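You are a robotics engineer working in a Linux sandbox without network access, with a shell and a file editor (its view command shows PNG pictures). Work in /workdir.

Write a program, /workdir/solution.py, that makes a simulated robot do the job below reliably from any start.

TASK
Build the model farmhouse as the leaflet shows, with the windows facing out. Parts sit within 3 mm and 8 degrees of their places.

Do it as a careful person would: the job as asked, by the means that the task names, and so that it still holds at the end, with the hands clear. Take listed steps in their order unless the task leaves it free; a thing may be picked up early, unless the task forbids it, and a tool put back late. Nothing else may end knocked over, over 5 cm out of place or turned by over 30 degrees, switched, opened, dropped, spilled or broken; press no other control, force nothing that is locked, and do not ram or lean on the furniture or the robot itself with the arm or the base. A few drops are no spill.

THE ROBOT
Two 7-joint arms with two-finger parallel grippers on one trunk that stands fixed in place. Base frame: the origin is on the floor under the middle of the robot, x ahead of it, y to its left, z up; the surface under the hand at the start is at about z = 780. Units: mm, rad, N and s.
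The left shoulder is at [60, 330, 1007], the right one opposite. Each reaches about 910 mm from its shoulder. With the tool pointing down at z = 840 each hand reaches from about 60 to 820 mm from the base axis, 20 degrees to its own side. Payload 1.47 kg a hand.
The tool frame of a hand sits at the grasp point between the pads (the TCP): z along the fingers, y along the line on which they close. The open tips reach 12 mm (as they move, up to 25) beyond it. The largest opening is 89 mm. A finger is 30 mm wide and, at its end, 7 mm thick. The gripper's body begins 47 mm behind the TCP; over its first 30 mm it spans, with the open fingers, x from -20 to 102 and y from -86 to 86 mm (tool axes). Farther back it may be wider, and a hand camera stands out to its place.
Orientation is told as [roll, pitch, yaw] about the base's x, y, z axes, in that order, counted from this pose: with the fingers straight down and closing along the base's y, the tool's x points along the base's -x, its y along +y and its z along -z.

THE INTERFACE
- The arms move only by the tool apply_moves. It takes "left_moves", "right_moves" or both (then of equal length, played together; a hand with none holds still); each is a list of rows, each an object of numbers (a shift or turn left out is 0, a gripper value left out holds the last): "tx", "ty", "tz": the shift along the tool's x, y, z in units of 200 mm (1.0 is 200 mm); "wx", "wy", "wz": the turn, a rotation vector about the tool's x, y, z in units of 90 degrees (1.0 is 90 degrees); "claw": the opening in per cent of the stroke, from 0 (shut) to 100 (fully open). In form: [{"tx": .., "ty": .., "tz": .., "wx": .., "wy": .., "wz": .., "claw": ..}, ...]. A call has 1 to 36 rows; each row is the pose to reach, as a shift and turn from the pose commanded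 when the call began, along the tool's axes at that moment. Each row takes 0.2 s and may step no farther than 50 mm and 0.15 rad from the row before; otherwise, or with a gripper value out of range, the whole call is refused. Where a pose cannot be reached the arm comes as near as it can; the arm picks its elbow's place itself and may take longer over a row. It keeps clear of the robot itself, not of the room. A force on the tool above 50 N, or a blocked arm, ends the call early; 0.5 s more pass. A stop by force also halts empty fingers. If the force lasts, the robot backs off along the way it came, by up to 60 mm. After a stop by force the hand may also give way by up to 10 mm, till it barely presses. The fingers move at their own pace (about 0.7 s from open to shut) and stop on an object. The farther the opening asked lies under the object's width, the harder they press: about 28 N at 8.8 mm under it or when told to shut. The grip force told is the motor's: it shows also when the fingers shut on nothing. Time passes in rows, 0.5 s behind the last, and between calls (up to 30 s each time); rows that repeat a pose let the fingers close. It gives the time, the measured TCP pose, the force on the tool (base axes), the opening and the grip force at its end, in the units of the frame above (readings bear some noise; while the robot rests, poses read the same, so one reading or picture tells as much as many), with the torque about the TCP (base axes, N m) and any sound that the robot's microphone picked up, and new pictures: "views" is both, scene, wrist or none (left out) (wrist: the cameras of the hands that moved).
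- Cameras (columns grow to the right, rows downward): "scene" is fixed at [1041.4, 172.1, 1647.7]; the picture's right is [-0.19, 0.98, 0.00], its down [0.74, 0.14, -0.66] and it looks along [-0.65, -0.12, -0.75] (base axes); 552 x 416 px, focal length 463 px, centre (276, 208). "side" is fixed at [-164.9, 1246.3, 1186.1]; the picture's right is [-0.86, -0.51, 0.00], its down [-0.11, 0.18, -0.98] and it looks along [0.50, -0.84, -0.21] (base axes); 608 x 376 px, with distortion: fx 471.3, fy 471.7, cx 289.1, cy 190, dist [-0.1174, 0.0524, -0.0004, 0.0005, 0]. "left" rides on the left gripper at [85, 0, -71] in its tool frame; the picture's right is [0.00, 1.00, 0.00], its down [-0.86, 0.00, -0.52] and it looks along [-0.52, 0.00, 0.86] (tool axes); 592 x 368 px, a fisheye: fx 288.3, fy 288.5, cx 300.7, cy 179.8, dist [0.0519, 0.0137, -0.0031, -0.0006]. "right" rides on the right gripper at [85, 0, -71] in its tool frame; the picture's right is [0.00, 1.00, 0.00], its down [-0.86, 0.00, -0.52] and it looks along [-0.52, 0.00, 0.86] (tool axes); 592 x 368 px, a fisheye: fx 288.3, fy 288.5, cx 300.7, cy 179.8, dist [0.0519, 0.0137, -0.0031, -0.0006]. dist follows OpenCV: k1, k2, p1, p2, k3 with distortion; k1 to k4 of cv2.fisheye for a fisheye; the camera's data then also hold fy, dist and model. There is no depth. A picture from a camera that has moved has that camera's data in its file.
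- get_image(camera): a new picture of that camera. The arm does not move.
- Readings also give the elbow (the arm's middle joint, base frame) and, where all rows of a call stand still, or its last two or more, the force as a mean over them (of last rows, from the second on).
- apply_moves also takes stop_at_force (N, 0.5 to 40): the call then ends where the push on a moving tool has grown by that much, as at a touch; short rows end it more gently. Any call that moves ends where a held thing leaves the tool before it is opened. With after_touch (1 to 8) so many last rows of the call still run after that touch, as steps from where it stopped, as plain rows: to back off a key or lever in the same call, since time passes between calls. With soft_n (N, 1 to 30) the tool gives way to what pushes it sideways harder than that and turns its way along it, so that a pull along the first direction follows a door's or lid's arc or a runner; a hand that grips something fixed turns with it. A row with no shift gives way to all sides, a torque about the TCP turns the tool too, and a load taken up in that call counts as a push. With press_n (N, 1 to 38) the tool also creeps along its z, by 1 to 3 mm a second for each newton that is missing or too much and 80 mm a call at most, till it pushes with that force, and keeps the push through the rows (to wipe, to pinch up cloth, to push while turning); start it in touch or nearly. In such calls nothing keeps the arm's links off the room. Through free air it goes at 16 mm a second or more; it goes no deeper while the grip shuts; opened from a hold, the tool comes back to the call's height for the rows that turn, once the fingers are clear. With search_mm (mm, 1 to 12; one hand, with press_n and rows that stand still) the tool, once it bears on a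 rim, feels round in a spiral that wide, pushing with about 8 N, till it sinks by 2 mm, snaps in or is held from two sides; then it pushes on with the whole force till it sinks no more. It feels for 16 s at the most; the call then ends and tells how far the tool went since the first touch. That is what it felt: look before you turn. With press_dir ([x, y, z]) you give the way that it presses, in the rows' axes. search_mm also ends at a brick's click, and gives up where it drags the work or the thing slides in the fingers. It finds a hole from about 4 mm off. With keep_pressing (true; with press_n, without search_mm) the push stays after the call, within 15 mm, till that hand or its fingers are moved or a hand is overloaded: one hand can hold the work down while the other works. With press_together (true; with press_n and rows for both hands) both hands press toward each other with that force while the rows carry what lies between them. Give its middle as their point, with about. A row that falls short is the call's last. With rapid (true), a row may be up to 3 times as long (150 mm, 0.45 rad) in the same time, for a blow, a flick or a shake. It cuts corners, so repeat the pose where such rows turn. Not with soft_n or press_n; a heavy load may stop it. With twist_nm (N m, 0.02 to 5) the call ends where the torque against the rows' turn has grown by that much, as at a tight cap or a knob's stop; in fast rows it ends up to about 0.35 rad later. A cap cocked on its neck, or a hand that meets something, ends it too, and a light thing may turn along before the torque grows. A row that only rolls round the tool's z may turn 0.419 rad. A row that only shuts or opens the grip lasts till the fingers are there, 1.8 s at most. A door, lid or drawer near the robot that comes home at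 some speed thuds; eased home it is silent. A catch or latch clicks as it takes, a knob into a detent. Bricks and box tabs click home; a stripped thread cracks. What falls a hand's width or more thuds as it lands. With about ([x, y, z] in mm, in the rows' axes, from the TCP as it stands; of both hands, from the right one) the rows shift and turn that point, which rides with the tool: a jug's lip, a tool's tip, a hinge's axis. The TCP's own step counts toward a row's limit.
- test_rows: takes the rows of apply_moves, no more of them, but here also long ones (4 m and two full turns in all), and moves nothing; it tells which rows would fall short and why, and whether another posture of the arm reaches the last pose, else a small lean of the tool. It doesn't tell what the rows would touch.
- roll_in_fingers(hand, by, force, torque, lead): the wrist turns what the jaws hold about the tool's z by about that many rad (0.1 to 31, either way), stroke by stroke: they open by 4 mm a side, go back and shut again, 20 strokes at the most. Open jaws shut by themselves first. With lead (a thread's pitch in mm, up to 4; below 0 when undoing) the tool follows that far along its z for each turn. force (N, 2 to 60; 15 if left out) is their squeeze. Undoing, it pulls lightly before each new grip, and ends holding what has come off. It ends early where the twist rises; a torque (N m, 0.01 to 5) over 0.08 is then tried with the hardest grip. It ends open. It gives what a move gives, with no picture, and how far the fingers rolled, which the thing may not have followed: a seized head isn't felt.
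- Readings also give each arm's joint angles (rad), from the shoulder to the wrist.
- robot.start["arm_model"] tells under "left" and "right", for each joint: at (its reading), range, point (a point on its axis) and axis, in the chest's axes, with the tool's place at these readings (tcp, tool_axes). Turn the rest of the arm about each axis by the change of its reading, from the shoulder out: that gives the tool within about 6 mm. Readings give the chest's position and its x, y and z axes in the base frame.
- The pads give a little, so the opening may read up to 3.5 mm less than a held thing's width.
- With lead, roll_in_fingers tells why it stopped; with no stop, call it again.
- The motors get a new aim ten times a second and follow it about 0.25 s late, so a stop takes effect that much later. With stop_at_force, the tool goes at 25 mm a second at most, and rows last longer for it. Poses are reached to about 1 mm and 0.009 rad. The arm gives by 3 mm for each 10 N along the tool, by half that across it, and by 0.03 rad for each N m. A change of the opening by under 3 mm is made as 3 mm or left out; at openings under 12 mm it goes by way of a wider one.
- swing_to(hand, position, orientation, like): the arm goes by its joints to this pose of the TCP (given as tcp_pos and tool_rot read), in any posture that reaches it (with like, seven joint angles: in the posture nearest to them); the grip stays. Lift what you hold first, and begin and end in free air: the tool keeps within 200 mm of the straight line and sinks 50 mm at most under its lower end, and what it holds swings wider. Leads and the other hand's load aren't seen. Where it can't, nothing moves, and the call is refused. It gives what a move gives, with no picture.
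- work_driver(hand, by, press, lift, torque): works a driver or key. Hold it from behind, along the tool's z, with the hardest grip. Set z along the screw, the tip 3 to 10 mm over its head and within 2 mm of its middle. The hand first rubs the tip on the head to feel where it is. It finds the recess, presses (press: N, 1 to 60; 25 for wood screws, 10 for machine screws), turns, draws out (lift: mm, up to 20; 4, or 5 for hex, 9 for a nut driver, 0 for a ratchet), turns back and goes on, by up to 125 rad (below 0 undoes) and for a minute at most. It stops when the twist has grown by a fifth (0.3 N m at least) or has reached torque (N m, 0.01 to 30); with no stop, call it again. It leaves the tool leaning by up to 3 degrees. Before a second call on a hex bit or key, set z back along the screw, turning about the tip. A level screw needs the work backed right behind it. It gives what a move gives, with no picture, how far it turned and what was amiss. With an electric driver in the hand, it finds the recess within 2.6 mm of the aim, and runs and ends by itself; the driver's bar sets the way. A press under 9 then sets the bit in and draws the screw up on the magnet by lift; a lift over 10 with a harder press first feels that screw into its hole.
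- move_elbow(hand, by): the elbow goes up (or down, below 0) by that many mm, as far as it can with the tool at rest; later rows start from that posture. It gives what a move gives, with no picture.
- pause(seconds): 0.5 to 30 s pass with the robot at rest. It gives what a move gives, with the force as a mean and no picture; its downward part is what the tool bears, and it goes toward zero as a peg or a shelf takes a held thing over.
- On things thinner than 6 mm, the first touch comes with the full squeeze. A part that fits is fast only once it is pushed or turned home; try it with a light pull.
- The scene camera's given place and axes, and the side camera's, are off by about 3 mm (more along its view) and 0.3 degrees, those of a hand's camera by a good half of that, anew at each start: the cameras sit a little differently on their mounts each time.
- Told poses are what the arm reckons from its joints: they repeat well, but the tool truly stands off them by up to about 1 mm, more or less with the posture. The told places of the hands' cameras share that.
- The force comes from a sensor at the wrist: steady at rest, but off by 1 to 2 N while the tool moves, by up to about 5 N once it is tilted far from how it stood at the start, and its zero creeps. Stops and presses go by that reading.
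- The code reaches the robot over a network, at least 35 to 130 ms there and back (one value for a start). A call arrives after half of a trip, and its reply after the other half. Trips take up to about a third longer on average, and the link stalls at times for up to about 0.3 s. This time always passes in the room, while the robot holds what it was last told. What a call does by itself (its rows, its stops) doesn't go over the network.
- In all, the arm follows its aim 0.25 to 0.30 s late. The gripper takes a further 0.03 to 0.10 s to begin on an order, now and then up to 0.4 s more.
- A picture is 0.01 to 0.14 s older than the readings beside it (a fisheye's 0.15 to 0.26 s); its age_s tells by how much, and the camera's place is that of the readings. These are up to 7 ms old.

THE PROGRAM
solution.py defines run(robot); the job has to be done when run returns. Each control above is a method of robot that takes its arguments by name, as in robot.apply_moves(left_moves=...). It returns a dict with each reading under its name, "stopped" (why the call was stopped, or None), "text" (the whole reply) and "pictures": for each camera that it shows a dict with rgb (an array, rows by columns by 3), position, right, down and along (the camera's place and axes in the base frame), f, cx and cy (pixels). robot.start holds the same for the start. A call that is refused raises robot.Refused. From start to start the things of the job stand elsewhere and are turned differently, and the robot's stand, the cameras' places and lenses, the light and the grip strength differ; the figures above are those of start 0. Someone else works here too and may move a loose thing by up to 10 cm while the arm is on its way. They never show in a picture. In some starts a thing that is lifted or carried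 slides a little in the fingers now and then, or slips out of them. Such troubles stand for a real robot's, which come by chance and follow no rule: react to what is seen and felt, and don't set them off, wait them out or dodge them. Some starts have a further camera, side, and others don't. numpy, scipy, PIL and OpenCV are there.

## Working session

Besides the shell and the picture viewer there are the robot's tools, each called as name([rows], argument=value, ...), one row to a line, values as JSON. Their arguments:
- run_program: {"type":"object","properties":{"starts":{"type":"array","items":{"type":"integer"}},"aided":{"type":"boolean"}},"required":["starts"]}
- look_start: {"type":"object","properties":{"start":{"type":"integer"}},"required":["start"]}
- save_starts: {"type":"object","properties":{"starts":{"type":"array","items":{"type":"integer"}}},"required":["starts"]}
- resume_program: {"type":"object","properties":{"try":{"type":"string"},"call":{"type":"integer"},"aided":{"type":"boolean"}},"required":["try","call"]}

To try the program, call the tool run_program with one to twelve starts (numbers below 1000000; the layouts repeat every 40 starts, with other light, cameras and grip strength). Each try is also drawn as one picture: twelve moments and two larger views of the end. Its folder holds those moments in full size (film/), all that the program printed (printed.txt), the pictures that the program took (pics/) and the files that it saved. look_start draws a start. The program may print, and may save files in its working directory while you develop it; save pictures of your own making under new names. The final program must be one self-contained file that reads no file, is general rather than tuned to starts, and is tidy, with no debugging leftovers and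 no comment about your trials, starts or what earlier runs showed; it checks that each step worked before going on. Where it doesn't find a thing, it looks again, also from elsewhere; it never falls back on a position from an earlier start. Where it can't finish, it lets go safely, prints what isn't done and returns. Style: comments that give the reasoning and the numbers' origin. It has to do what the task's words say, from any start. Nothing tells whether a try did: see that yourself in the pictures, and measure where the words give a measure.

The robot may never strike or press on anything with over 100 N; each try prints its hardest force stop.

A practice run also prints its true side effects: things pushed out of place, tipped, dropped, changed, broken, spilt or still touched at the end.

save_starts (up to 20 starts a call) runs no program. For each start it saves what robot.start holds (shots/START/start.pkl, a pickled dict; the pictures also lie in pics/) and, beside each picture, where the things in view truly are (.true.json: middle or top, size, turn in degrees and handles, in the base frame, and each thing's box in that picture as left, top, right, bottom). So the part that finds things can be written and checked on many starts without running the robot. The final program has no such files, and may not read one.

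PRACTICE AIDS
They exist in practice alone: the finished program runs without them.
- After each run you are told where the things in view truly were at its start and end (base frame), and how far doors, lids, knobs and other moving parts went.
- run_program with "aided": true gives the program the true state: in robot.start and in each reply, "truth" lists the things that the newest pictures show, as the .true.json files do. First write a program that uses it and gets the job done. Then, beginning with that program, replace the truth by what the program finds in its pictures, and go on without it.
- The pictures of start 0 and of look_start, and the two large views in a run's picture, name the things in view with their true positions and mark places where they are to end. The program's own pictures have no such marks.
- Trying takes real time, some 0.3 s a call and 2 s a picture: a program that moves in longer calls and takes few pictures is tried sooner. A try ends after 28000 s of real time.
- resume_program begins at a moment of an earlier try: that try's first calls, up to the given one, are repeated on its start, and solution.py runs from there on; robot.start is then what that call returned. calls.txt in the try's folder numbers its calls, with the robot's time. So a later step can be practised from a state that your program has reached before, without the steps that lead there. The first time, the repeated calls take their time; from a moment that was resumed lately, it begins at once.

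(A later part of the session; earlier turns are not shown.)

```bash
cd /workdir && sed -n 420,900p solution.py
```

```text
    def __init__(self, picture, pose, blockers=(), cast=(0, 0, 0)):
        self.pose, self.blockers, self.cast = pose, list(blockers), np.float32(cast)
        self.focal = np.array([picture['f'], picture['fy']])
        self.centre = np.array([picture['cx'], picture['cy']])
        self.dist = np.array(picture['dist'])
        self.rgb = np.asarray(picture['rgb'])
        self.size = np.array(self.rgb.shape[1::-1])
        self.smooth = cv2.GaussianBlur(self.rgb.astype(np.float32), (0, 0), 0.7)
        self.slopes = [cv2.Scharr(self.smooth, cv2.CV_32F, 1 - k, k, scale=1 / 32) for k in (0, 1)]

    @property
    def eye(self):
        return self.pose[:3, 3]

    def tones(self):
        """The picture in the terms of PAINTS, with the mat's usual tone taken off."""
        mix = np.float32([[1 / 3, 1, 0], [1 / 3, -1, 1], [1 / 3, 0, -1]])
        return np.log(self.smooth + 8) @ mix - np.float32([4.65, -0.22, 0.2]) - self.cast

    def project(self, points):
        """OpenCV's fisheye model."""
        q = (points - self.eye) @ self.pose[:3, :3]
        off_axis = np.maximum(np.hypot(q[..., 0], q[..., 1]), 1e-9)
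        angle = np.minimum(np.arctan2(off_axis, q[..., 2]), 1.5)
        a2, k = angle * angle, self.dist
        scale = angle * (1 + a2 * (k[0] + a2 * (k[1] + a2 * (k[2] + a2 * k[3])))) / off_axis
        return q[..., :2] * scale[..., None] * self.focal + self.centre

    def sees(self, points, others=(), border=4):
        pixels = self.project(points)
        seen = ((pixels > border) & (pixels < self.size - 1 - border)).all(-1)
        for solid, T in [*self.blockers, *others]:
            if seen.any():
                back = inv(T)
                seen[seen] = ~solid.hides(apply(back, self.eye), apply(back, points[seen]))
        return seen


def sample(image, pixels):
    flat = pixels.reshape(len(pixels), -1, 2).astype(np.float32)
    values = cv2.remap(image, flat, None, cv2.INTER_LINEAR, borderMode=cv2.BORDER_REPLICATE)
    return values.reshape(pixels.shape[:-1] + image.shape[2:])


def visible_edges(shape, T, view, others):
    """The edge samples that should show in the picture, and which of them lie on the outline."""
    to_eye = apply(inv(T), view.eye) - shape.edge
    distance = np.linalg.norm(to_eye, axis=1, keepdims=True)
    facing = np.einsum('ifk,ik->if', shape.edge_normals, to_eye / distance)
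    front = (facing > 0) & shape.edge_bare
    outline = front.sum(1) == 1
    # The two edges of a face that looks under 2.5 px wide blur into one: keep the outer one only.
    sliver = (front & (facing * shape.edge_widths * view.focal[0] / distance < 2.5)).any(1)
    index = np.flatnonzero(outline | (front.all(1) & shape.edge_sharp & ~sliver))
    lifted = apply(T, shape.edge[index] + 0.4 * shape.edge_out[index])
    index = index[view.sees(lifted, [(shape, T), *others])]
    return index, outline[index], (sliver & shape.edge_sharp)[index]


def match_edges(shape, T, view, visible, reach):
    """Looks across each visible edge sample, up to reach px, for the picture's edge. Gives the
    points, how many px they move across the edge per mm, the px to go, a weight of 0 to 1, and
    the weight that a perfect edge would have there."""
    index, outline, sliver = visible
    points = apply(T, shape.edge[index])
    pixels = view.project(points)
    per_mm = (view.project(points[:, None] + 0.1 * np.eye(3)) - pixels[:, None]) / 0.1
    along = np.einsum('ik,ikj->ij', shape.edge_way[index] @ T[:3, :3].T, per_mm)
    end_on = np.linalg.norm(along, axis=1) < 0.2 * np.linalg.norm(per_mm, axis=(1, 2))
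    along = unit(along)
    across = along[:, ::-1] * [1, -1]
    steps = np.arange(-np.ceil(reach) - 1, np.ceil(reach) + 1.1, 0.5)
    probes = (pixels[:, None, None] + steps[:, None, None] * across[:, None, None]
              + np.array([-1.0, 1.0])[:, None] * along[:, None, None])
    dx, dy = (sample(slope, probes).mean(2) for slope in view.slopes)
    slope_across = np.linalg.norm(dx * across[:, None, :1] + dy * across[:, None, 1:], axis=2)
    slope_along = np.linalg.norm(dx * along[:, None, :1] + dy * along[:, None, 1:], axis=2)
    # Contrast counts against the local brightness, so that dark parts and dim rooms score alike.
    light = sample(view.smooth, probes[:, :, 0]).mean(2) + 30
    contrast = np.maximum(slope_across - 1.5 * slope_along - 1.0, 0) / light
    before, here, after = slope_across[:, :-2], slope_across[:, 1:-1], slope_across[:, 2:]
    strength = np.where((here >= before) & (here > after), contrast[:, 1:-1], 0)
    strength = strength / (strength + 0.04)
    best = (strength * np.exp(-(steps[1:-1] / reach) ** 2)).argmax(1)
    a, b, c, strength = (v[np.arange(len(best)), best] for v in (before, here, after, strength))
    offset = steps[1:-1][best] + 0.25 * (a - c) / np.minimum(a - 2 * b + c, -1e-6) * (strength > 0)
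    wanted = np.where(outline, 1, 0.6) * np.where(sliver, 0.4, 1) * ~end_on
    return points, np.einsum('ikj,ij->ik', per_mm, across), offset, strength * wanted, wanted


def twist_rows(points, per_mm, origin):
    """How the edge offsets change with a nudge about origin."""
    return np.hstack([per_mm, np.cross(points - origin, per_mm)])


def fit(body, T, views, others, spread, reaches=(8, 5, 3, 2, 2), frame=None):
    """Moves a rigid body, a list of (shape, pose in the body), from T till its edges lie on those
    in the pictures. spread is how far T may be off: three shifts and three turns, along the axes
    of frame (by default the base's axes, through the body's middle)."""
    frame = shift(*apply(T @ body[0][1], body[0][0].middle)) if frame is None else frame
    stiffness = 1 / np.concatenate([spread[:3], np.radians(spread[3:])]) ** 2
    axes, held, moved = np.kron(np.eye(2), frame[:3, :3]), inv(frame) @ T, np.zeros(6)
    for count, reach in enumerate(reaches):
        placed = [(shape, T @ local) for shape, local in body]
        if count % 3 == 0:
            visible = [[visible_edges(*item, view, [*others, *placed[:k], *placed[k + 1:]]) for view in views]
                       for k, item in enumerate(placed)]
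        normal, pull = np.diag(stiffness), -stiffness * moved
        for item, by_view in zip(placed, visible):
            for view, edges in zip(views, by_view):
                if len(edges[0]):
                    points, per_mm, offset, weight, _ = match_edges(*item, view, edges, reach)
                    weight = weight / (1 + (offset / (0.35 * reach)) ** 2)
                    rows = twist_rows(points, per_mm, frame[:3, 3] + axes[:3, :3] @ moved[:3]) @ axes
                    normal += rows.T @ (rows * weight[:, None])
                    pull += rows.T @ (weight * offset)
        moved += np.linalg.solve(normal, pull)
        T = nudge(frame, axes @ moved) @ held
    return T


def calibrate(picture, gap):
    """The camera's true place on its mount, from where its picture shows the fingers' outline."""
    view, both, links = View(picture, CAMERA), Shape(fingers(gap), 1.5), Solid(linkage(gap))
    # The mount is off by about 1 mm across the view, 1.7 mm along it, and 0.1 degrees.
    stiffness, moved = 1 / np.array([1, 1, 1.7, 0.002, 0.002, 0.002]) ** 2, np.zeros(6)
    for reach in (7, 5, 4, 3, 2, 2, 1.5, 1.5):
        view.pose = CAMERA @ nudge(UPRIGHT, moved)
        index, outline, _ = visible_edges(both, UPRIGHT, view, [(links, UPRIGHT)])
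        behind = both.edge[index] + 0.6 * both.edge_out[index]
        behind += 60 * unit(behind - view.eye)
        keep = outline & ~both.hides(view.eye, behind) & ~links.hides(view.eye, behind)
        points, per_mm, offset, weight, _ = match_edges(both, UPRIGHT, view, (index[keep], True, False), reach)
        weight = 4 * weight / (1 + (offset / (0.35 * reach)) ** 2)
        rows = -twist_rows(points, per_mm, view.eye) @ np.kron(np.eye(2), CAMERA[:3, :3])
        moved += np.linalg.solve(rows.T @ (rows * weight[:, None]) + np.diag(stiffness),
                                 rows.T @ (weight * offset) - stiffness * moved)
    return nudge(UPRIGHT, moved)


# ----------------------------------------------------------------------------------------------
# The arms.
# ----------------------------------------------------------------------------------------------
# The force reading is off by up to 2 N while the tool moves; twice that is surely a touch.
TOUCH = 4


class Failure(Exception):
    """The job cannot be finished."""


class Trouble(Failure):
    """Something did not go as it should, but may be tried again."""


def between(A, B, share, extra_turns=0):
    """The poses at these shares of the way: the tool's z swings over directly while the tool
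    rolls about it, the short way round unless extra turns are asked for."""
    axis = np.cross(A[:3, 2], B[:3, 2])
    swing = np.degrees(np.arctan2(np.linalg.norm(axis), A[:3, 2] @ B[:3, 2]))
    roll = heading((inv(turn(unit(axis), swing) @ A) @ B)[:3, 0]) + 360 * extra_turns
    poses = np.array([turn(unit(axis), s * swing) @ A @ turn(Z, s * roll) for s in share])
    poses[:, :3, 3] = A[:3, 3] + np.outer(share, B[:3, 3] - A[:3, 3])
    return poses, swing, roll


def line(A, B, step=45, extra_turns=0):
    """Poses from A to B, at most step mm and 8 degrees apart (a row may take 50 mm and 8.6)."""
    _, swing, roll = between(A, B, [1], extra_turns)
    count = int(max(apart(A, B)[0] / step, np.hypot(swing, roll) / 8)) + 1
    return between(A, B, np.arange(1, count + 1) / count, extra_turns)[0]


class Arm:
    # From robot.start['arm_model']: shoulder to elbow to wrist, and from there aside and along to the TCP.
    UPPER, FORE, ASIDE, ALONG = 297.7, 351.2, 76, 247

    def __init__(self, robot, name):
        self.robot, self.name, self.side = robot, name, 1 if name == 'left' else -1
        self.shoulder = np.array([60, 330 * self.side, 1007.0])
        self.other = self.load = self.grip = self.width = None
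        self.cast, self.refused = np.zeros(3), []
        self.mount = calibrate(robot.start['pictures'][name], robot.start[f'{name}_finger_gap'])
        self.read(robot.start)

    def read(self, reply):
        self.pose = shift(*reply[f'{self.name}_tcp_pos'])
        self.pose[:3, :3] = Rotation.from_euler('xyz', reply[f'{self.name}_tool_rot']).as_matrix() @ DOWN[:3, :3]
        self.gap = reply[f'{self.name}_finger_gap']
        self.swivel, self.roll = np.degrees(reply[f'{self.name}_joint angles'])[[0, 6]]
        if self.load:
            self.load.pose = self.pose @ self.grip
        picture = (reply.get('pictures') or {}).get(self.name)
        blockers = [(hand_in_view(round(self.gap)), self.pose)]
        self.view = picture and View(picture, self.pose @ CAMERA @ self.mount, blockers, self.cast)

    def posture(self, poses):
        """An estimate for each tool pose, with the elbow up and a little outward: the reach to
        spare, the wrist's bend, the last joint's angle, and the places of wrist and elbow."""
        x, z = poses[..., :3, 0], poses[..., :3, 2]
        flange = poses[..., :3, 3] - self.ALONG * z
        forearm, lean = flange - self.shoulder, np.array([0, 0.3 * self.side, 1])
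        for _ in range(4):
            outward = unit(forearm - dot(forearm, z)[..., None] * z)
            wrist = flange - self.ASIDE * outward
            span, way = np.linalg.norm(wrist - self.shoulder, axis=-1, keepdims=True), unit(wrist - self.shoulder)
            up = unit(lean - dot(lean, way)[..., None] * way)
            along = (span ** 2 + self.UPPER ** 2 - self.FORE ** 2) / (2 * span)
            elbow = self.shoulder + along * way + np.sqrt(np.maximum(self.UPPER ** 2 - along ** 2, 0)) * up
            # The elbow is cranked: the forearm's axis runs 12.7 degrees below the line to the wrist.
            forearm = unit(wrist - elbow)
            forearm += np.tan(np.radians(12.7)) * np.cross(np.cross(up, way), forearm)
        bend = angle_of(dot(unit(forearm), z))
        roll = -self.side * np.degrees(np.arctan2(dot(np.cross(outward, x), z), dot(outward, x)))
        return self.UPPER + self.FORE - span[..., 0], bend, roll, wrist, elbow

    def strain(self, poses):
        """0 for an easy pose, 1 or more for one that is out of reach or too near a limit: the arm
        stretched or folded, the wrist straight, or the last joint near its end at 175 degrees."""
        spare, bend, roll, _, _ = self.posture(poses)
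        return np.max([1 - (spare - 6) / 50, (spare - 340) / 60, 1 - (bend - 12) / 25, (np.abs(roll) - 135) / 30,
                       np.zeros_like(spare)], axis=0)

    def rows(self, poses, gap=None):
        rows, last = [], np.zeros(3)
        for T in inv(self.pose) @ np.asarray(poses):
            w = rotvec(T)
            last = min(w, w - 2 * np.pi * unit(w), key=lambda v: np.linalg.norm(v - last))
            rows.append(dict(zip(('tx', 'ty', 'tz', 'wx', 'wy', 'wz'), map(float, [*T[:3, 3] / 200, *last / (np.pi / 2)]))))
            if gap is not None:
                rows[-1]['claw'] = float(np.clip(100 * gap / FULL_GAP, 0, 100))
        return {f'{self.name}_moves': rows}

    def can_follow(self, poses):
        """The robot's own word on it: it also knows its joints' ranges, its trunk and the other arm."""
        picked = np.unique(np.linspace(0, len(poses) - 1, 36).round().astype(int))
        try:
            return 'every row is in reach' in self.robot.test_rows(**self.rows(np.asarray(poses)[picked]))['text']
        except self.robot.Refused:
            return False

    def follow(self, poses, gap=None, look=False, **options):
        """Goes through the poses, one row each. Tells why it stopped, or None."""
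        # A picture is up to 0.26 s old and the arm 0.3 s late: three rows at rest let it settle.
        poses = [*poses, *list(poses[-1:]) * 3 * look]
        for first in range(0, len(poses), 36):
            distance, angle = apart(self.pose, poses[first])
            if distance > 49.5 or angle > 8.55:
                return 'it fell short'
            views = 'wrist' if look and first + 36 >= len(poses) else 'none'
            try:
                reply = self.robot.apply_moves(**self.rows(poses[first:first + 36], gap), views=views, **options)
            except self.robot.Refused as refusal:
                return f'the move was refused: {refusal}'
            self.read(reply)
            if reply['stopped']:
                return reply['stopped']
        return None

    def swing(self, goal):
        """Goes by the joints to the goal, which is to be near the parking spot, with the elbow up and outward."""
        like = np.radians([0, -42, -54, 115, -32, 93, self.posture(goal)[2]])
        angles = Rotation.from_matrix((goal @ DOWN)[:3, :3]).as_euler('xyz')
        with contextlib.suppress(self.robot.Refused):
            self.read(self.robot.swing_to(hand=self.name, position=goal[:3, 3].tolist(), orientation=angles.tolist(), like=like.tolist()))

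    def holds(self):
        """Empty fingers close to 6 mm under the load's width."""
        return self.gap > self.width - 3

    def set_gap(self, gap):
        # A part that skids between the closing fingers counts as having left them, which ends the call.
        if self.follow([self.pose] * 2, gap):
            self.follow([self.pose] * 2, gap)

    def look(self):
        self.follow([self.pose], look=True)
        return self.view


# ----------------------------------------------------------------------------------------------
# What stands where, and how to get about without touching it.
# ----------------------------------------------------------------------------------------------
class Part:
    """unseen holds the turns that bring to -y those sides of a long beam that may yet have windows.
    A part is trusted once a search has found it where one poor picture failed to show it."""

    def __init__(self, kind, pose):
        self.kind, self.pose, self.unseen, self.trusted = kind, pose, spins(2) if kind is LONG else [], False

    @property
    def middle(self):
        return apply(self.pose, self.kind.shape.middle)


def find_board(views):
    """The place and heading at which a rectangle of the mat's size covers the most green."""
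    cell, best = 4, (-np.inf, None)
    points = grid(np.arange(0, 1200, cell), np.arange(-1000, 1000, cell), MAT_Z)[:, :, 0]
    seen, mat = np.zeros((2, *points.shape[:2]), bool)
    for view in views:
        # Whatever the camera's cast, the mat is the greenest large thing, and greener than white by 0.23.
        limit = min(np.percentile(view.tones[..., 1], 2), 0.2) + 0.12
        shown = view.sees(points.reshape(-1, 3)).reshape(seen.shape)
        seen |= shown
        mat |= shown & (sample(view.tones, view.project(points))[..., 1] < limit)
    # Parts hide up to two thirds of the mat, so what is not green counts little against it.
    green = np.float32(mat - 0.1 * seen)
    for yaw in range(-20, 21):
        inside = apply(turn(Z, -yaw), grid(np.arange(-75, 76), np.arange(-130, 131), 0)[:, :, 0] * cell)
        kernel = np.clip((MAT.high[:2] - np.abs(inside[..., :2])) / cell + 0.5, 0, 1).prod(-1)
        cover = cv2.filter2D(green, -1, np.float32(kernel / kernel.sum()), borderType=cv2.BORDER_CONSTANT)
        if cover.max() > best[0]:
            best = cover.max(), shift(*points.reshape(-1, 3)[cover.argmax()]) @ turn(Z, yaw)
    return fit_board(best[1], views) if best[0] > 0.25 else None


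def fit_board(T, views, others=()):
    return fit([(MAT, UPRIGHT)], T, views, others, [5, 5, 0.1, 0.1, 0.1, 1], (5, 4, 3, 2))


def mat_tone(view, board):
    """The mat's tone as this camera shows it, against which all paints are judged."""
    points = apply(board, MAT.face)
    points = points[view.sees(points) & (unit(view.eye - points)[:, 2] > 0.5)]
    tones = sample(view.tones, view.project(points)[:, None])[:, 0]
    return np.median(tones[tones[:, 1] <= np.median(tones[:, 1])], axis=0) if len(points) > 50 else np.zeros(3)


def surface(shape, T):
    return apply(T, np.vstack([shape.edge, shape.face[::2]]))


def clearances(solid, T, points, limit=30):
    """How far each piece of the solid, put at T, is from the nearest of the points."""
    local = apply(inv(T), points)
    near = local[((local > solid.low - limit) & (local < solid.high + limit)).all(1)]
    return solid.gaps(near).min(0, initial=limit)


class Scene:
    def __init__(self, board):
        self.board, self.parts, self.lost = board, [], []
        # The tool poses of the grasps that were made since a part was last set in.
        self.tried = []

    def lose(self, part):
        """The part's pose now only tells where to look for it."""
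        if part in self.parts:
            self.parts.remove(part)
            self.lost.append(part)

    def regain(self, part):
        if part in self.lost:
            self.lost.remove(part)
            self.parts.append(part)

    def solids(self, *without):
        return [(LEAFLET, self.board @ LEAFLET_PLACE), *((p.kind.shape, p.pose) for p in self.parts if p not in without)]

    def obstacles(self, *without):
        """Points on everything but the flat ground, 5 mm apart or less on the parts. A lost part
        may stand anywhere within 100 mm of its last place, so it gets a lid that wide."""
        lids = [grid(*[np.arange(-1, 1.01, 0.07) * (100 + p.kind.shape.radius)] * 2, MAT_Z + p.kind.shape.high[2]).reshape(-1, 3)
                + p.middle * [1, 1, 0] for p in self.lost]
        return np.vstack([apply(self.board, BOARD.edge), *lids, *(surface(*item) for item in self.solids(*without))])

    def ground(self, points):
        on_board = (np.abs(apply(inv(self.board), points)[..., :2]) <= BOARD.high[:2]).all(-1)
        return np.where(on_board, MAT_Z, TABLE_Z)

    def trespass(self, poses):
        """How deep the hand reaches, at each pose, into the space where unknown things may stand. The kit's
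        own place is taken to end 70 mm beyond the board, and a jar or mug to be 150 mm high at most."""
        local = np.float32(inv(self.board) @ poses)
        x, y, z = (local[..., k, :3] @ np.float32(hand(40).corners.T) + local[..., k, 3:] for k in range(3))
        beyond = np.maximum(x - float(BOARD.high[0]), np.abs(y) - float(BOARD.high[1]))
        return np.minimum(beyond - 70, TABLE_Z - MAT_Z + 150 - z).max(-1).clip(0)

    def room(self, arm, T, gap, points):
        """The least distance of the hand at T, its forearm and its load from anything."""
        moving = [(hand(round(gap)), T)] + ([(arm.load.kind.shape, T @ arm.grip)] if arm.load else [])
        _, _, _, wrist, elbow = arm.posture(T)
        tall = points[points[:, 2] > min(wrist[2], elbow[2]) - 90]
        share = np.clip((tall - wrist) @ (elbow - wrist) / arm.FORE ** 2, 0, 1)
        forearm = np.linalg.norm(tall - wrist - share[:, None] * (elbow - wrist), axis=1).min(initial=200) - 60
        return min(forearm, *(min(clearances(solid, at, points).min(), apply(at, solid.corners)[:, 2].min() - MAT_Z)
                              for solid, at in moving))

    def route(self, arm, goal, gap):
        """The lowest of a few ways to the goal that stays within reach and clear of everything."""
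        start, gap = arm.pose, max(gap, arm.gap)
        points = np.vstack([self.obstacles(arm.load), surface(hand_as_part(round(arm.other.gap)).shape, arm.other.pose)])
        ends = [max(self.room(arm, T, gap, points), 0) for T in (start, goal)]
        # A load stays well over the table, where it can be found again if it should slip.
        ahead = self.board[:3, 0]
        least = min(T[:3, 3] @ ahead for T in (start, goal, self.board @ shift(BOARD.low[0] + 50))) if arm.load else -np.inf

        def clear(poses, margin):
            # The room asked for grows from what there is at the two ends.
            for T in poses[np.argsort(np.arange(len(poses)) % 5, kind='stable')]:
                need = min(margin, *(0.8 * room + 0.2 * sum(apart(T, end)) - 2 for room, end in zip(ends, (start, goal))))
                if self.room(arm, T, gap, points) < need:
                    return False
            return True

        ways = sorted(itertools.product((None, 0, 30, 70, 120, 180), (0, 80, 180)), key=lambda way: (-20 if way[0] is None else way[0]) + way[1])
        # The arm cuts corners by about half a row, so a narrow way has to be taken in short rows.
        for (margin, step), (lift, back) in itertools.product(((25, 45), (12, 15)), ways):
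            vias = [start.copy(), goal.copy()]
            for via in vias:
                via[2, 3] = via[2, 3] if lift is None else max(start[2, 3], goal[2, 3]) + lift
                via[:2, 3] += back * unit(arm.shoulder[:2] + [150, 0] - via[:2, 3])
                via[:3, 3] += max(least - via[:3, 3] @ ahead, 0) * ahead
            # The last joint cannot turn round and round: take the way that does not pass its end.
            for extra in (0, -1, 1):
                middle = line(*vias, step, extra)
                if np.abs(np.diff([arm.roll, *arm.posture(middle)[2]])).max() < 120:
                    break
            legs = [line(start, vias[0], step), middle, line(vias[1], goal, step)]
            poses = np.concatenate([leg for leg, begin in zip(legs, (start, *vias)) if sum(apart(begin, leg[-1])) > 0.5] or legs[2:])
            spare, bend = arm.posture(poses)[:2]
            in_reach = spare.min() > min(5, spare[0] - 1) and spare.max() < max(420, spare[0] + 1) and bend.min() > min(8, bend[0] - 1)
            if in_reach and not self.trespass(np.array([vias[0], *middle])).any() and clear(poses, margin) and arm.can_follow(poses):
                return poses
        return None

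    def travel(self, arm, goal, gap=None, look=False):
        """Takes the hand to the goal. False if there is no way there. Where unknown things may stand, it comes down by feel."""
        poses = self.route(arm, goal, arm.gap if gap is None else gap)
        if poses is None:
            return False
        free = len(poses) - int(np.cumprod(self.trespass(poses)[::-1] > 0).sum())
        stopped = arm.follow(poses[:free], gap, look and free == len(poses))
        if stopped:
            raise Trouble(f'the {arm.name} arm was stopped on its way ({stopped})')
        if arm.follow(poses[free:], gap, look, stop_at_force=TOUCH):
            arm.refused.append(goal)
            raise Trouble(f'the {arm.name} hand met something beside the board')
        return True

    def park(self, arm):
        """Takes the empty hand high up and far out, clear of the other arm even when that reaches across. An arm's
        posture drifts with its moves, till the first joint is at its end; here there is room to set it right."""
        spot = shift(150, 700 * arm.side, 1100)
        poses = spot @ np.array(spins(12)) @ DOWN
        poses = poses[np.argsort(3 * arm.strain(poses) + np.abs(arm.posture(poses)[2] - arm.roll) / 180)]
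        if apart(arm.pose, spot)[0] > 30 and not any(self.travel(arm, T) for T in poses[:4]):
            # A swing sinks by 50 mm at most, so from this height it passes over the leaflet.
            arm.follow(line(arm.pose, shift(z=1150 - arm.pose[2, 3]) @ arm.pose, 25))
            if arm.pose[2, 3] > 1130:
                arm.swing(shift(z=50) @ poses[0])
                self.travel(arm, poses[0])
        if apart(arm.pose, spot)[0] > 30:
            raise Trouble(f'the {arm.name} arm cannot get out of the way')
        if abs(arm.swivel) > 35:
            arm.swing(arm.pose)

    def make_ready(self, arm):
        """Gets the other arm out of the way, and sets this one's posture right if it has drifted far."""
        self.park(arm.other)
        if abs(arm.swivel) > 90 and not arm.load:
            self.park(arm)

    def look(self, arm, eye, targets):
        """A picture from the eye's place, with the hand turned to show most of the targets; or None."""
        poses = np.array([turn(Z, yaw) @ turn(Y, pitch) @ DOWN for yaw in range(0, 360, 30) for pitch in (-13, 0, 13, 26)])
        cameras = poses @ CAMERA
        poses[:, :3, 3] = eye - cameras[:, :3, 3]
        # The picture spans 56 degrees to either side and 36 up and down; the fingers fill its lower part.
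        aside, below = np.degrees(np.arcsin(unit(targets - eye) @ cameras[:, :3, :2])).transpose(2, 0, 1)
        hidden = np.array([hand_in_view(round(arm.gap)).hides(CAMERA[:3, 3], apply(inv(T), targets)) for T in poses])
        shown = ((~hidden & (np.abs(aside) < 50) & (below > -30) & (below < 20)) * (1 - (aside / 110) ** 2)).mean(1)
        strain, roll, points = arm.strain(poses), arm.posture(poses)[2], self.obstacles()
        costs = np.abs(roll - arm.roll) / 90 + 2 * strain + self.trespass(poses) / 15 - 10 * shown
        ranked = [k for k in np.argsort(costs) if strain[k] < 1 and shown[k] > 0.3]
        roomy = (poses[k] for k in ranked if self.room(arm, poses[k], arm.gap, points) > 20)
        return arm.view if any(self.travel(arm, T, look=True) for T in itertools.islice(roomy, 3)) else None
```

```bash
cd /workdir && sed -n 900,1300p solution.py
```

```text
# ----------------------------------------------------------------------------------------------
# Finding parts in the pictures.
# ----------------------------------------------------------------------------------------------
# The agreement (see there) that confirms a known part, that accepts a new one, and that ends the search for it.
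SEEN, FOUND, SURE = 0.22, 0.3, 0.45


def likeness(tones, paint, level=1.0):
    """0 to 1. Upright faces (level 0) are darker, and light and shade leave brightness a weak clue."""
    bright, warm, yellow = PAINTS[paint]
    misfit = (((tones[..., 0] - bright + 0.75 * (1 - level)) / 0.5) ** 2 + ((tones[..., 2] - yellow) / 0.12) ** 2
              + ((tones[..., 1] - warm) / (0.3 if paint == 'red' else 0.1)) ** 2)
    return np.exp(-misfit / 2)


def facing_tones(shape, T, view, others, chosen):
    """The tones at those of the chosen face samples that the picture shows, and which they are."""
    points, normals = apply(T, shape.face + 0.3 * shape.face_normal), shape.face_normal @ T[:3, :3].T
    shown = chosen & (dot(unit(view.eye - points), normals) > 0.3)
    shown[shown] = view.sees(points[shown], [(shape, T), *others])
    return (sample(view.tones, view.project(points[shown])[:, None])[:, 0] if shown.any() else np.zeros((0, 3))), shown


def agreement(shape, T, views, others):
    """How well the pictures bear out the shape at T, from 0 to 1. It takes the paint, and edges both
    along and across it, so that the table's rim is no beam. What is hardly seen scores low."""
    sparse = np.isin(shape.face_paint, list(PAINTS)) & (np.arange(len(shape.face)) % 4 == 0)
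    found, asked, paints = np.zeros(3), np.zeros(3), [np.zeros(min(sparse.sum() // 40, 8) + 2)]
    # Upright edges are short and faint, and those at the foot are lost in shadow.
    height = shape.edge @ T[2, :3]
    worth = np.where(np.abs(shape.edge_way @ T[2, :3]) > 0.92, 0.02, np.where(height < height.min() + 2, 0.3, 1))
    for view in views:
        visible = visible_edges(shape, T, view, others)
        if len(visible[0]):
            _, _, offset, weight, wanted = match_edges(shape, T, view, visible, 2)
            direction = np.abs(shape.edge_way[visible[0]]).argmax(1)
            found += np.bincount(direction, worth[visible[0]] * np.minimum(weight / 0.7, wanted) * np.exp(-(offset / 1.4) ** 2), 3)
            asked += np.bincount(direction, worth[visible[0]] * wanted, 3)
        tones, shown = facing_tones(shape, T, view, others, sparse)
        level = np.maximum(shape.face_normal[shown] @ T[2, :3], 0)
        for paint in set(shape.face_paint[shown]):
            own = shape.face_paint[shown] == paint
            paints.append(likeness(tones[own], paint, level[own]))
    edges = np.exp(np.average(np.log((found + 0.3) / (asked + 1.5)), weights=np.sqrt(asked) + 1e-6))
    return edges * np.sqrt(np.concatenate(paints).mean())


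def views_of(shape, T, views, most=5):
    """The pictures that show the shape at T nearest and most fully."""
    points = apply(T, shape.face[::len(shape.face) // 16])
    worth = {view: view.sees(points).mean() / np.linalg.norm(view.eye - points.mean(0)) for view in views}
    return sorted(filter(worth.get, views), key=worth.get, reverse=True)[:most]


def near(point, solids, reach=110):
    return [(solid, T) for solid, T in solids if np.linalg.norm(apply(T, solid.middle) - point) < solid.radius + reach]


def overlap(shape, T, solids):
    """The share of the shape that would lie inside other things."""
    inner = apply(T, (shape.face - 1.7 * shape.face_normal)[::5])
    inside = np.zeros(len(inner), bool)
    for solid, at in near(inner.mean(0), solids, shape.radius):
        inside |= solid.gaps(apply(inv(at), inner)).min(1) < 0
    return inside.mean()


class Layers:
    """The pictures thrown onto level planes and averaged there. An edge or a paint that is really
    at a plane's height falls on the same cell from all pictures; all else is smeared. A picture
    has no say on the cells that its own hand or one of the blockers (solid, pose) hides."""
    CELL, STEP, WAYS, RIM = 2.0, 4.5, 8, 64

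    def __init__(self, views, low, high, blockers):
        self.views, self.blockers, self.low = views, blockers, np.asarray(low[:2]) - self.RIM * self.CELL
        self.shape = tuple((((np.asarray(high[:2]) - low[:2]) / self.CELL + 2 * self.RIM) // 8 * 8 + 8).astype(int))
        self.layers, self.open = {}, []
        for view in views:
            rays = grid(*[np.linspace(-2, 2, 201)] * 2, 1).reshape(-1, 3)
            points = apply(view.pose, 400 * unit(rays))
            hidden = view.project(points[~view.sees(points, border=-1000)])
            mask = np.full(view.size[::-1], 1, np.float32)
            for u, v in hidden[((hidden > -8) & (hidden < view.size + 8)).all(1)].round().astype(int):
                cv2.circle(mask, (u, v), 8, 0, -1)
            self.open.append(cv2.copyMakeBorder(mask[4:-4, 4:-4], 4, 4, 4, 4, cv2.BORDER_CONSTANT, value=0))

    def layer(self, k):
        """For the k-th plane above the table: the edges' strength in each direction, and each paint."""
        if k not in self.layers:
            total = np.zeros((self.WAYS + len(PAINTS), *self.shape), np.float32)
            count = np.full(self.shape, 0.15, np.float32)
            for view, unhidden in zip(self.views, self.open):
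                # Only the cells within 300 mm of the camera are sharp enough. Their pixels vary smoothly.
                first = np.clip((view.eye[:2] - 300 - self.low) / self.CELL // 8 * 8, 0, self.shape).astype(int)
                last = np.minimum(first + 304, self.shape)
                if (last <= first).any():
                    continue
                coarse = grid(*(low + self.CELL * (np.arange(a, b, 4) + 1.5) for low, a, b in zip(self.low, first, last)),
                              TABLE_Z + k * self.STEP)[:, :, 0]
                known = np.dstack([view.project(coarse), np.clip(3 * unit(view.eye - coarse)[..., 2] - 1.6, 0, 1)])
                for solid, T in self.blockers:
                    hidden = solid.hides(apply(inv(T), view.eye), apply(inv(T), coarse.reshape(-1, 3) + 3 * Z))
                    known[hidden.reshape(coarse.shape[:2]), 2] = 0
                fine = cv2.resize(known.astype(np.float32), None, fx=4, fy=4, interpolation=cv2.INTER_LINEAR)
                tones, weight = sample(view.tones, fine[..., :2]), sample(unhidden, fine[..., :2]) * fine[..., 2]
                slopes = [cv2.Scharr(tones * np.float32([1, 1.5, 1.5]), cv2.CV_32F, n, 1 - n, scale=1 / 32) for n in (0, 1)]
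                xx, xy, yy = (cv2.transform(slopes[i] * slopes[j], np.ones((1, 3))) for i, j in ((0, 0), (0, 1), (1, 1)))
                size = np.sqrt(np.hypot(xx - yy, 2 * xy))
                strength, cos, sin = weight * size / (size + 0.08), (xx - yy) / (size ** 2 + 1e-9), 2 * xy / (size ** 2 + 1e-9)
                window = np.s_[first[0]:last[0], first[1]:last[1]]
                for n, angle in enumerate(np.arange(self.WAYS) * 2 * np.pi / self.WAYS):
                    total[n][window] += strength * np.maximum(3 * (cos * float(np.cos(angle)) + sin * float(np.sin(angle))) - 2, 0)
                planes = np.moveaxis(np.ascontiguousarray(np.moveaxis(tones, -1, 0)), 0, -1)
                for n, paint in enumerate(PAINTS, self.WAYS):
                    total[n][window] += weight * likeness(planes, paint, 0.8)
                count[window] += weight
            self.layers[k] = (255 * total / count).astype(np.uint8)
        return self.layers[k]

    def cells(self):
        """The points that are searched."""
        return grid(*(low + self.CELL * np.arange(self.RIM, n - self.RIM) for low, n in zip(self.low, self.shape)), 0)[:, :, 0]

    def mean(self, points, channels, height):
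        total = np.zeros(np.subtract(self.shape, 2 * self.RIM), np.int16)
        cells = np.round(points[:, :2] / self.CELL).astype(int) + self.RIM
        for (i, j), k, channel in zip(cells, np.round((points[:, 2] + height - TABLE_Z) / self.STEP).astype(int), channels):
            total += self.layer(k)[channel, i:i + total.shape[0], j:j + total.shape[1]]
        return total.astype(np.float32) / (255 * max(len(points), 1))

    def search(self, kind, rests, supports):
        """Poses at which the kind's edges and paints, as seen from above, turn up; the best first.
        supports maps the heights on which it might lie to the cells where it might."""
        shape, cells, found = kind.sought, self.cells(), []
        for rest in rests:
            rest = lying(shape, rest)
            edges, ways, faces, paints = template(shape, rest)
            lengthwise = np.abs(ways % 180 - 90) < 45
            period = min([360, *(abs(heading(same[:3, 0])) for same in (rest @ twin @ inv(rest) for twin in kind.twins[1:])
                                 if same[2, 2] > 0.99)])
            yaws = np.linspace(0, period, int(np.ceil(period * shape.radius / 270)), endpoint=False)
            for height, allowed in supports.items():
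                # Higher than the house's floor there is nothing to lean on steeply.
                if height > MAT_Z + 52 and kind.rest_angle(rest) > 20:
                    continue
                best, best_yaw = np.zeros(allowed.shape, np.float32), np.zeros(allowed.shape)
                for yaw in yaws:
                    way = np.round((ways + yaw) / 180 * self.WAYS).astype(int) % self.WAYS
                    score = self.mean(apply(turn(Z, yaw), faces), self.WAYS + paints, height)
                    for group in (lengthwise, ~lengthwise):
                        score *= self.mean(apply(turn(Z, yaw), edges[group]), way[group], height)
                    best_yaw[score > best] = yaw
                    np.maximum(best, score, out=best)
                best *= allowed
                peaks = np.argwhere((best == cv2.dilate(best, np.ones((7, 7)))) & (best > 0.015))
                found += [(best[i, j], shift(*cells[i, j, :2], height) @ turn(Z, best_yaw[i, j]) @ rest) for i, j in peaks]
        return sorted(found, key=lambda item: -item[0])


def lying(shape, rest):
    """The pose in which the shape, turned by rest, lies on the origin."""
    middle = apply(rest, shape.middle)
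    return shift(-middle[0], -middle[1], -apply(rest, shape.corners)[:, 2].min()) @ rest


def template(shape, T):
    """A few dozen points of edges (with the heading across each) and of faces (with their paints)
    that show from above when the shape is at T."""
    def spread(keep, most):
        return np.flatnonzero(keep)[np.linspace(0, keep.sum() - 1, min(most, keep.sum())).astype(int)]

    above, up = apply(inv(T), [0, 0, 5000]), T[2, :3]
    rise = shape.edge_normals @ up
    edges = spread(((rise > 0.3).any(1) & shape.edge_sharp | (rise > 0.05).any(1) & (rise < 0.05).any(1)) & (np.abs(shape.edge_way @ up) < 0.92)
                   & ~shape.hides(above, shape.edge + 0.5 * shape.edge_out), 56)
    faces = spread((shape.face_normal @ up > 0.3) & np.isin(shape.face_paint, list(PAINTS))
                   & ~shape.hides(above, shape.face + 0.5 * shape.face_normal), 24)
    return (apply(T, shape.edge[edges]), heading(shape.edge_way[edges] @ T[:3, :3].T) + 90,
            apply(T, shape.face[faces]), np.array([list(PAINTS).index(paint) for paint in shape.face_paint[faces]]))


def refine(kind, T, views, solids, spread=(4, 4, 3, 8, 8, 8), reaches=(6, 4, 3, 2, 2)):
    """The part fitted to the pictures from T on, and how well it then agrees with them."""
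    views, others = views_of(kind.shape, T, views), near(apply(T, kind.shape.middle), solids)
    T = fit([(kind.shape, UPRIGHT)], T, views, others, np.array(spread), reaches)
    return agreement(kind.shape, T, views, others), T


def detect(scene, layers, kind, wanted, last_places, fallen, on_rim):
    """The poses of up to so many parts of this kind. One that has fallen may lie or lean on other things.
    With on_rim it looks for those that have tipped over the board's rim, which tilts a beam by 8 degrees."""
    views, solids, tried = layers.views, scene.solids(), []
    # A part that was left in the house may seem to reach a little into it.
    fitted = [item for item in (refine(kind, T, views, solids) for T in last_places) if overlap(kind.shape, item[1], solids) < 0.4]
    rests = propped(kind, [8]) if on_rim else [*kind.rests, *propped(kind, [14, 28, 42, 55] * fallen)]
    for _, T in layers.search(kind, rests, supports(scene, layers.cells(), fallen)):
        # Pine on the pine table shows so faintly that it may come after dozens of places on the board's rim.
        least = SURE if len(tried) < 12 + 5 * wanted + 30 * fallen else FOUND
        if len(tried) >= 3 + 2 * wanted + 10 * fallen and len(best_apart(kind, fitted, least)) >= wanted or len(tried) >= 70:
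            break
        # A beam of the house casts a ghost into many planes; no one place is to use up all the tries.
        nearby = [U for U in tried if np.linalg.norm(T[:3, 3] - U[:3, 3]) < 30]
        repeated = any((np.array(apart(kind.twin_near(T, U), U)) < ((6, 12) if fallen else (12, 20))).all() for U in nearby)
        if not repeated and len(nearby) < 8 and overlap(kind.shape, T, solids) < 0.1:
            tried.append(T)
            score, T = refine(kind, T, views, solids)
            # A part that has slid off the rim leans, which the level template does not.
            if 0.25 * SURE < score < SURE:
                score, T = max((score, T), *(refine(kind, U, views, solids) for U in leanings(kind, tried[-1])), key=first)
            if overlap(kind.shape, T, solids) < 0.1:
                fitted.append((score, T))
    return [right_way_up(kind, T, views, solids, fallen) for T in best_apart(kind, fitted, FOUND)[:wanted]]


def propped(kind, angles):
    """The ways in which a part may lie with one end raised on something. Short parts do not stay so."""
    ways = []
    for rest in kind.rests:
        size = np.ptp(apply(rest, kind.shape.corners), axis=0)
        for axis, length in ((Y, size[0]), (X, size[1])):
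            for angle in np.outer(angles, BOTH).ravel() if length > 60 else ():
                T = turn(axis, angle) @ rest
                if all(((T @ kind.twins)[:, 2, :3] @ U[2, :3]).max() < 0.999 for U in ways):
                    ways.append(T)
    return ways


def right_way_up(kind, T, views, solids, fallen):
    """Of the ways in which the part fills the same space as at T, the one that suits the pictures best."""
    middle, size, tried = shift(*kind.shape.middle), kind.shape.high - kind.shape.low, []
    for R in sorted(Rotation.create_group('O').as_matrix(), key=lambda R: -np.trace(R)):
        U = T @ middle @ np.block([[R, np.zeros((3, 1))], [np.zeros(3), 1]]) @ inv(middle)
        lies = kind.rest_angle(U) < kind.rest_angle(T) + 10
        if lies and np.abs(np.abs(R) @ size - size).max() < 3.5 and all(kind.misfit(U, other)[1] > 45 for other in tried):
            tried.append(U)
    fitted = [refine(kind, U, views, solids, (3, 3, 3, 5, 5, 5)) for U in tried]
    if fallen and kind in MARKS:
        fitted = [(score * 2 ** shows_mark(kind, U, views, solids), U) for score, U in fitted]
    # Parts are laid out upright, so another way up has to score clearly better.
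    _, T = max(fitted, key=lambda item: item[0] * (1 if kind.is_upright(item[1]) else 0.8))
    return kind.settled(T)


def shows_mark(kind, T, views, solids):
    """Up to 1 if the pictures show the part's coloured mark where T has it, down to -1 if they do not.
    From over 300 mm a mark blurs into the body, so such pictures have no say."""
    (mark, body, own), others = MARKS[kind], [(kind.shape, T), *near(T[:3, 3], solids)]
    reds = [facing_tones(mark, T, view, others, True)[0][:, 1] for view in views if np.linalg.norm(view.eye - T[:3, 3]) < 300]
    votes = [np.clip(2 * (np.median(red) - body) / (own - body) - 1, -1, 1) for red in reds if len(red) > 0.2 * len(mark.face)]
    return sum(votes) / max(len(votes), 1)


def has_windows(T, views, others):
    """Whether the -y side of the long beam at T has windows; None if no picture shows that side.
    Their red over green lies about 0.35 under that of the larch beside them."""
    shape, differences = WINDOW.shape, []
    side = (shape.face_normal[:, 1] < -0.9) & (np.abs(shape.face[:, 2]) < 5)
    panes, wood = side & (shape.face_paint == 'window'), side & (np.abs(np.abs(shape.face[:, 0]) - 19) > 8)
    for view in views_of(shape, T, views, 8):
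        on_panes, on_wood = (facing_tones(shape, T, view, others, chosen)[0] for chosen in (panes, wood))
        if len(on_panes) > 0.4 * panes.sum() and len(on_wood) > 20 and np.linalg.norm(view.eye - T[:3, 3]) < 380:
            differences.append(np.median(on_wood[:, 1]) - np.median(on_panes[:, 1]))
    return np.median(differences) > 0.16 if differences else None


def first(items):
    return items[0]


def leanings(kind, T):
    middle, along = apply(T, kind.shape.middle), T[:3, np.argmax(kind.shape.high - kind.shape.low)]
    return [about(middle, turn(axis, s * angle)) @ T for axis, angle in ((along, 25), (np.cross(along, Z), 8)) for s in BOTH]


def best_apart(kind, fitted, least):
    """The fitted poses that score enough, the best first, without those that lie in a better one."""
    kept = []
    for score, T in sorted(fitted, key=lambda item: -item[0]):
        if score > least and overlap(kind.shape, T, [(kind.shape, U) for U in kept]) < 0.1:
            kept.append(T)
    return kept


def supports(scene, cells, fallen):
    """For each height at which a part's lowest point might be, the cells at which its middle might."""
    on_board = (scene.ground(cells) == MAT_Z).astype(np.uint8)
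    # The table ends 25 mm before the board, and nothing lies behind the leaflet.
    x, y = np.moveaxis(apply(inv(scene.board), cells)[..., :2], -1, 0)
    free = (x > BOARD.low[0] - 25) & ~((x > LEAFLET_PLACE[0, 3]) & (np.abs(y - LEAFLET_PLACE[1, 3]) < LEAFLET.high[1]))
    # A fallen beam may lean on the house with its foot on the table, and so have its middle well over the board.
    low = free & (cv2.erode(on_board, np.ones((41, 41) if fallen else (5, 5))) == 0)
    high = free & (cv2.dilate(on_board, np.ones((21, 21))) > 0)
    found = {TABLE_Z: low, (TABLE_Z + MAT_Z) / 2: low & high, MAT_Z: high}
    if fallen:
        points = np.vstack([np.zeros((0, 3)), *(surface(part.kind.shape, part.pose) for part in scene.parts)])
        index = np.round((points[:, :2] - cells[0, 0, :2]) / Layers.CELL).astype(int)
        inside, tops = ((index >= 0) & (index < free.shape)).all(1), np.zeros(free.shape)
        np.maximum.at(tops, tuple(index[inside].T), points[inside, 2])
        tops = ndimage.maximum_filter(tops, 15)
        found.update({height: free & (tops > height - 3) for height in np.arange(MAT_Z + Layers.STEP, tops.max() + 3, Layers.STEP)})
    return found


# ----------------------------------------------------------------------------------------------
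# Choosing a grasp that suits both where a part lies and where it is to go.
# ----------------------------------------------------------------------------------------------
HOVER = 50
# The pads have to reach this far over a part: its height and the arm's are each known to 1 mm, and its edges are bevelled.
LEAST_DEPTH = 3.5
# By how much the fingers open beyond the part, the room that they then need, and what that tightness costs.
OPENINGS = ((8, 1.8, 0.0), (5.5, 1.3, 0.7), (3.5, 0.8, 2.0))
# The angles by which the fingers may take a part askew.
ASKEW = (0, -10, 10)
Plan = collections.namedtuple('Plan', 'cost arm part tool lean width gap goal')


@functools.cache
def grasps(kind):
    """Tool poses in the part's axes, their widths, how deep the pads reach over the part, and
    their flaws: a small contact, or one far from the middle."""
    found = []
    for spin, width, patch in kind.pinches:
        solid = [kind.shape.gaps(apply(spin, patch + s * (width / 2 - 1.5) * Y)).min(1) < 0.3 for s in BOTH]
        patch, own = patch[solid[0] & solid[1]], []
        middle, asides = patch.mean(0), np.unique(np.round(patch[:, 0].max() * np.array([-0.6, -0.25, 0, 0.25, 0.6]) / 4) * 4)
        for angle, aside in itertools.product(range(0, 360, 15), asides):
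            T = shift(*middle + aside * X) @ turn(Y, angle) @ DOWN
            x, _, z = apply(inv(T), patch).T
            depths = np.where(np.abs(x) < 13.5, z, np.inf)
            # The pads are 29 mm wide and end 1.1 mm short of the tips.
            for front in np.arange(depths.min() + LEAST_DEPTH, min(depths.min() + 28, z[np.abs(x) < 13.5].max() + 1.5), 1.5):
                touched = patch[depths <= front]
                own.append((spin @ T @ shift(z=front + 1.1 - tip_of(width)), front - depths.min(), len(touched),
                            abs(touched[:, 0].mean() - middle[0])))
        most = max(count for _, _, count, _ in own)
        found += [(T @ turn(Z, flip), width, depth, 0.5 * (most / count - 1) + lever / 25)
                  for T, depth, count, lever in own if count > 0.12 * most for flip in (0, 180)]
    return tuple(map(np.array, zip(*found)))


def raised(T, height):
    """Tool poses backed off, as nearly straight up as the plane of the fingers allows."""
    closing, out = T[..., :3, 1], T.copy()
    out[..., :3, 3] += height * unit(Z - closing[..., 2:] * closing)
    return out


def stand_off(arm, T):
    """Where the hand waits above T to look; drawn in toward the shoulder if the arm would be stretched."""
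    above = raised(T, HOVER)
    above[:2, 3] += max(0, 12 - arm.posture(above)[0]) * unit(arm.shoulder[:2] - above[:2, 3])
    return above


def alike(poses, T, distance, angle):
    turned = angle_of(((poses * T)[..., :3, :3].sum((-2, -1)) - 1) / 2)
    return (np.linalg.norm(poses[..., :3, 3] - T[:3, 3], axis=-1) < distance) & (turned < angle)


def staleness(scene, picks):
    """A grasp that has led nowhere may have had bad luck; one that has done so twice is not tried again."""
    count = sum((alike(picks, T @ spin, 15, 20) for T in scene.tried for spin in spins(2)), np.zeros(len(picks)))
    return np.where(count > 1, np.inf, count)


def awkwardness(scene, arm, poses, widths):
    """What it costs to work at each of the tool poses; infinite where that cannot be done."""
    tilt = angle_of(-poses[..., 2, 2])
    tips = poses[..., :3, 3] + tip_of(widths)[..., None] * poses[..., :3, 2]
    lowest = tips[..., 2] - 12 * np.abs(poses[..., 2, 0]) - (widths / 2 + 7) * np.abs(poses[..., 2, 1])
    possible = (tilt < 62) & (lowest > scene.ground(tips) + 1.2)
    for T in arm.refused:
        possible &= ~alike(poses, T, 80, 25)
    cost = np.full(tilt.shape, np.inf)
    strain = np.maximum(arm.strain(poses[possible]), arm.strain(raised(poses[possible], HOVER / 2)))
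    cost[possible] = np.where(strain < 1, 2.5 * strain + (tilt[possible] / 30) ** 2 + scene.trespass(poses[possible]) / 15, np.inf)
    return cost


def opening(scene, T, width, others, own, leeway=0):
    """The widest opening with which the hand can come down to T and go up again, and its cost.
    others and own are the points of all other things and of the part itself. leeway is added to all clearances."""
    others = others[np.linalg.norm(others - T[:3, 3], axis=1) < 330]

    def clear(gap, height, points, margin):
        solid, at = hand(round(gap)), raised(T, height)
        corners, fingers_end = apply(at, solid.corners), sum(len(piece) for piece, _ in solid.pieces[:6])
        # Things that are not known, such as a pad of paper, may lie about: only the fingers go that low.
        if (corners[:fingers_end, 2] - scene.ground(corners[:fingers_end])).min() + leeway < 1.2 or corners[fingers_end:, 2].min() + leeway < MAT_Z + 14:
            return False
        room = clearances(solid, at, points, 8) + leeway
        return room[:6].min() > margin and room[6:].min() > 3 * margin

    if clear(width, 0, others, 0.3):
        everything = np.vstack([others, own])
        for slack, margin, cost in OPENINGS:
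            if all(clear(width + slack, height, everything, margin) for height in (0, 8, 20, 35)):
                return width + slack, cost
    return None, np.inf
```

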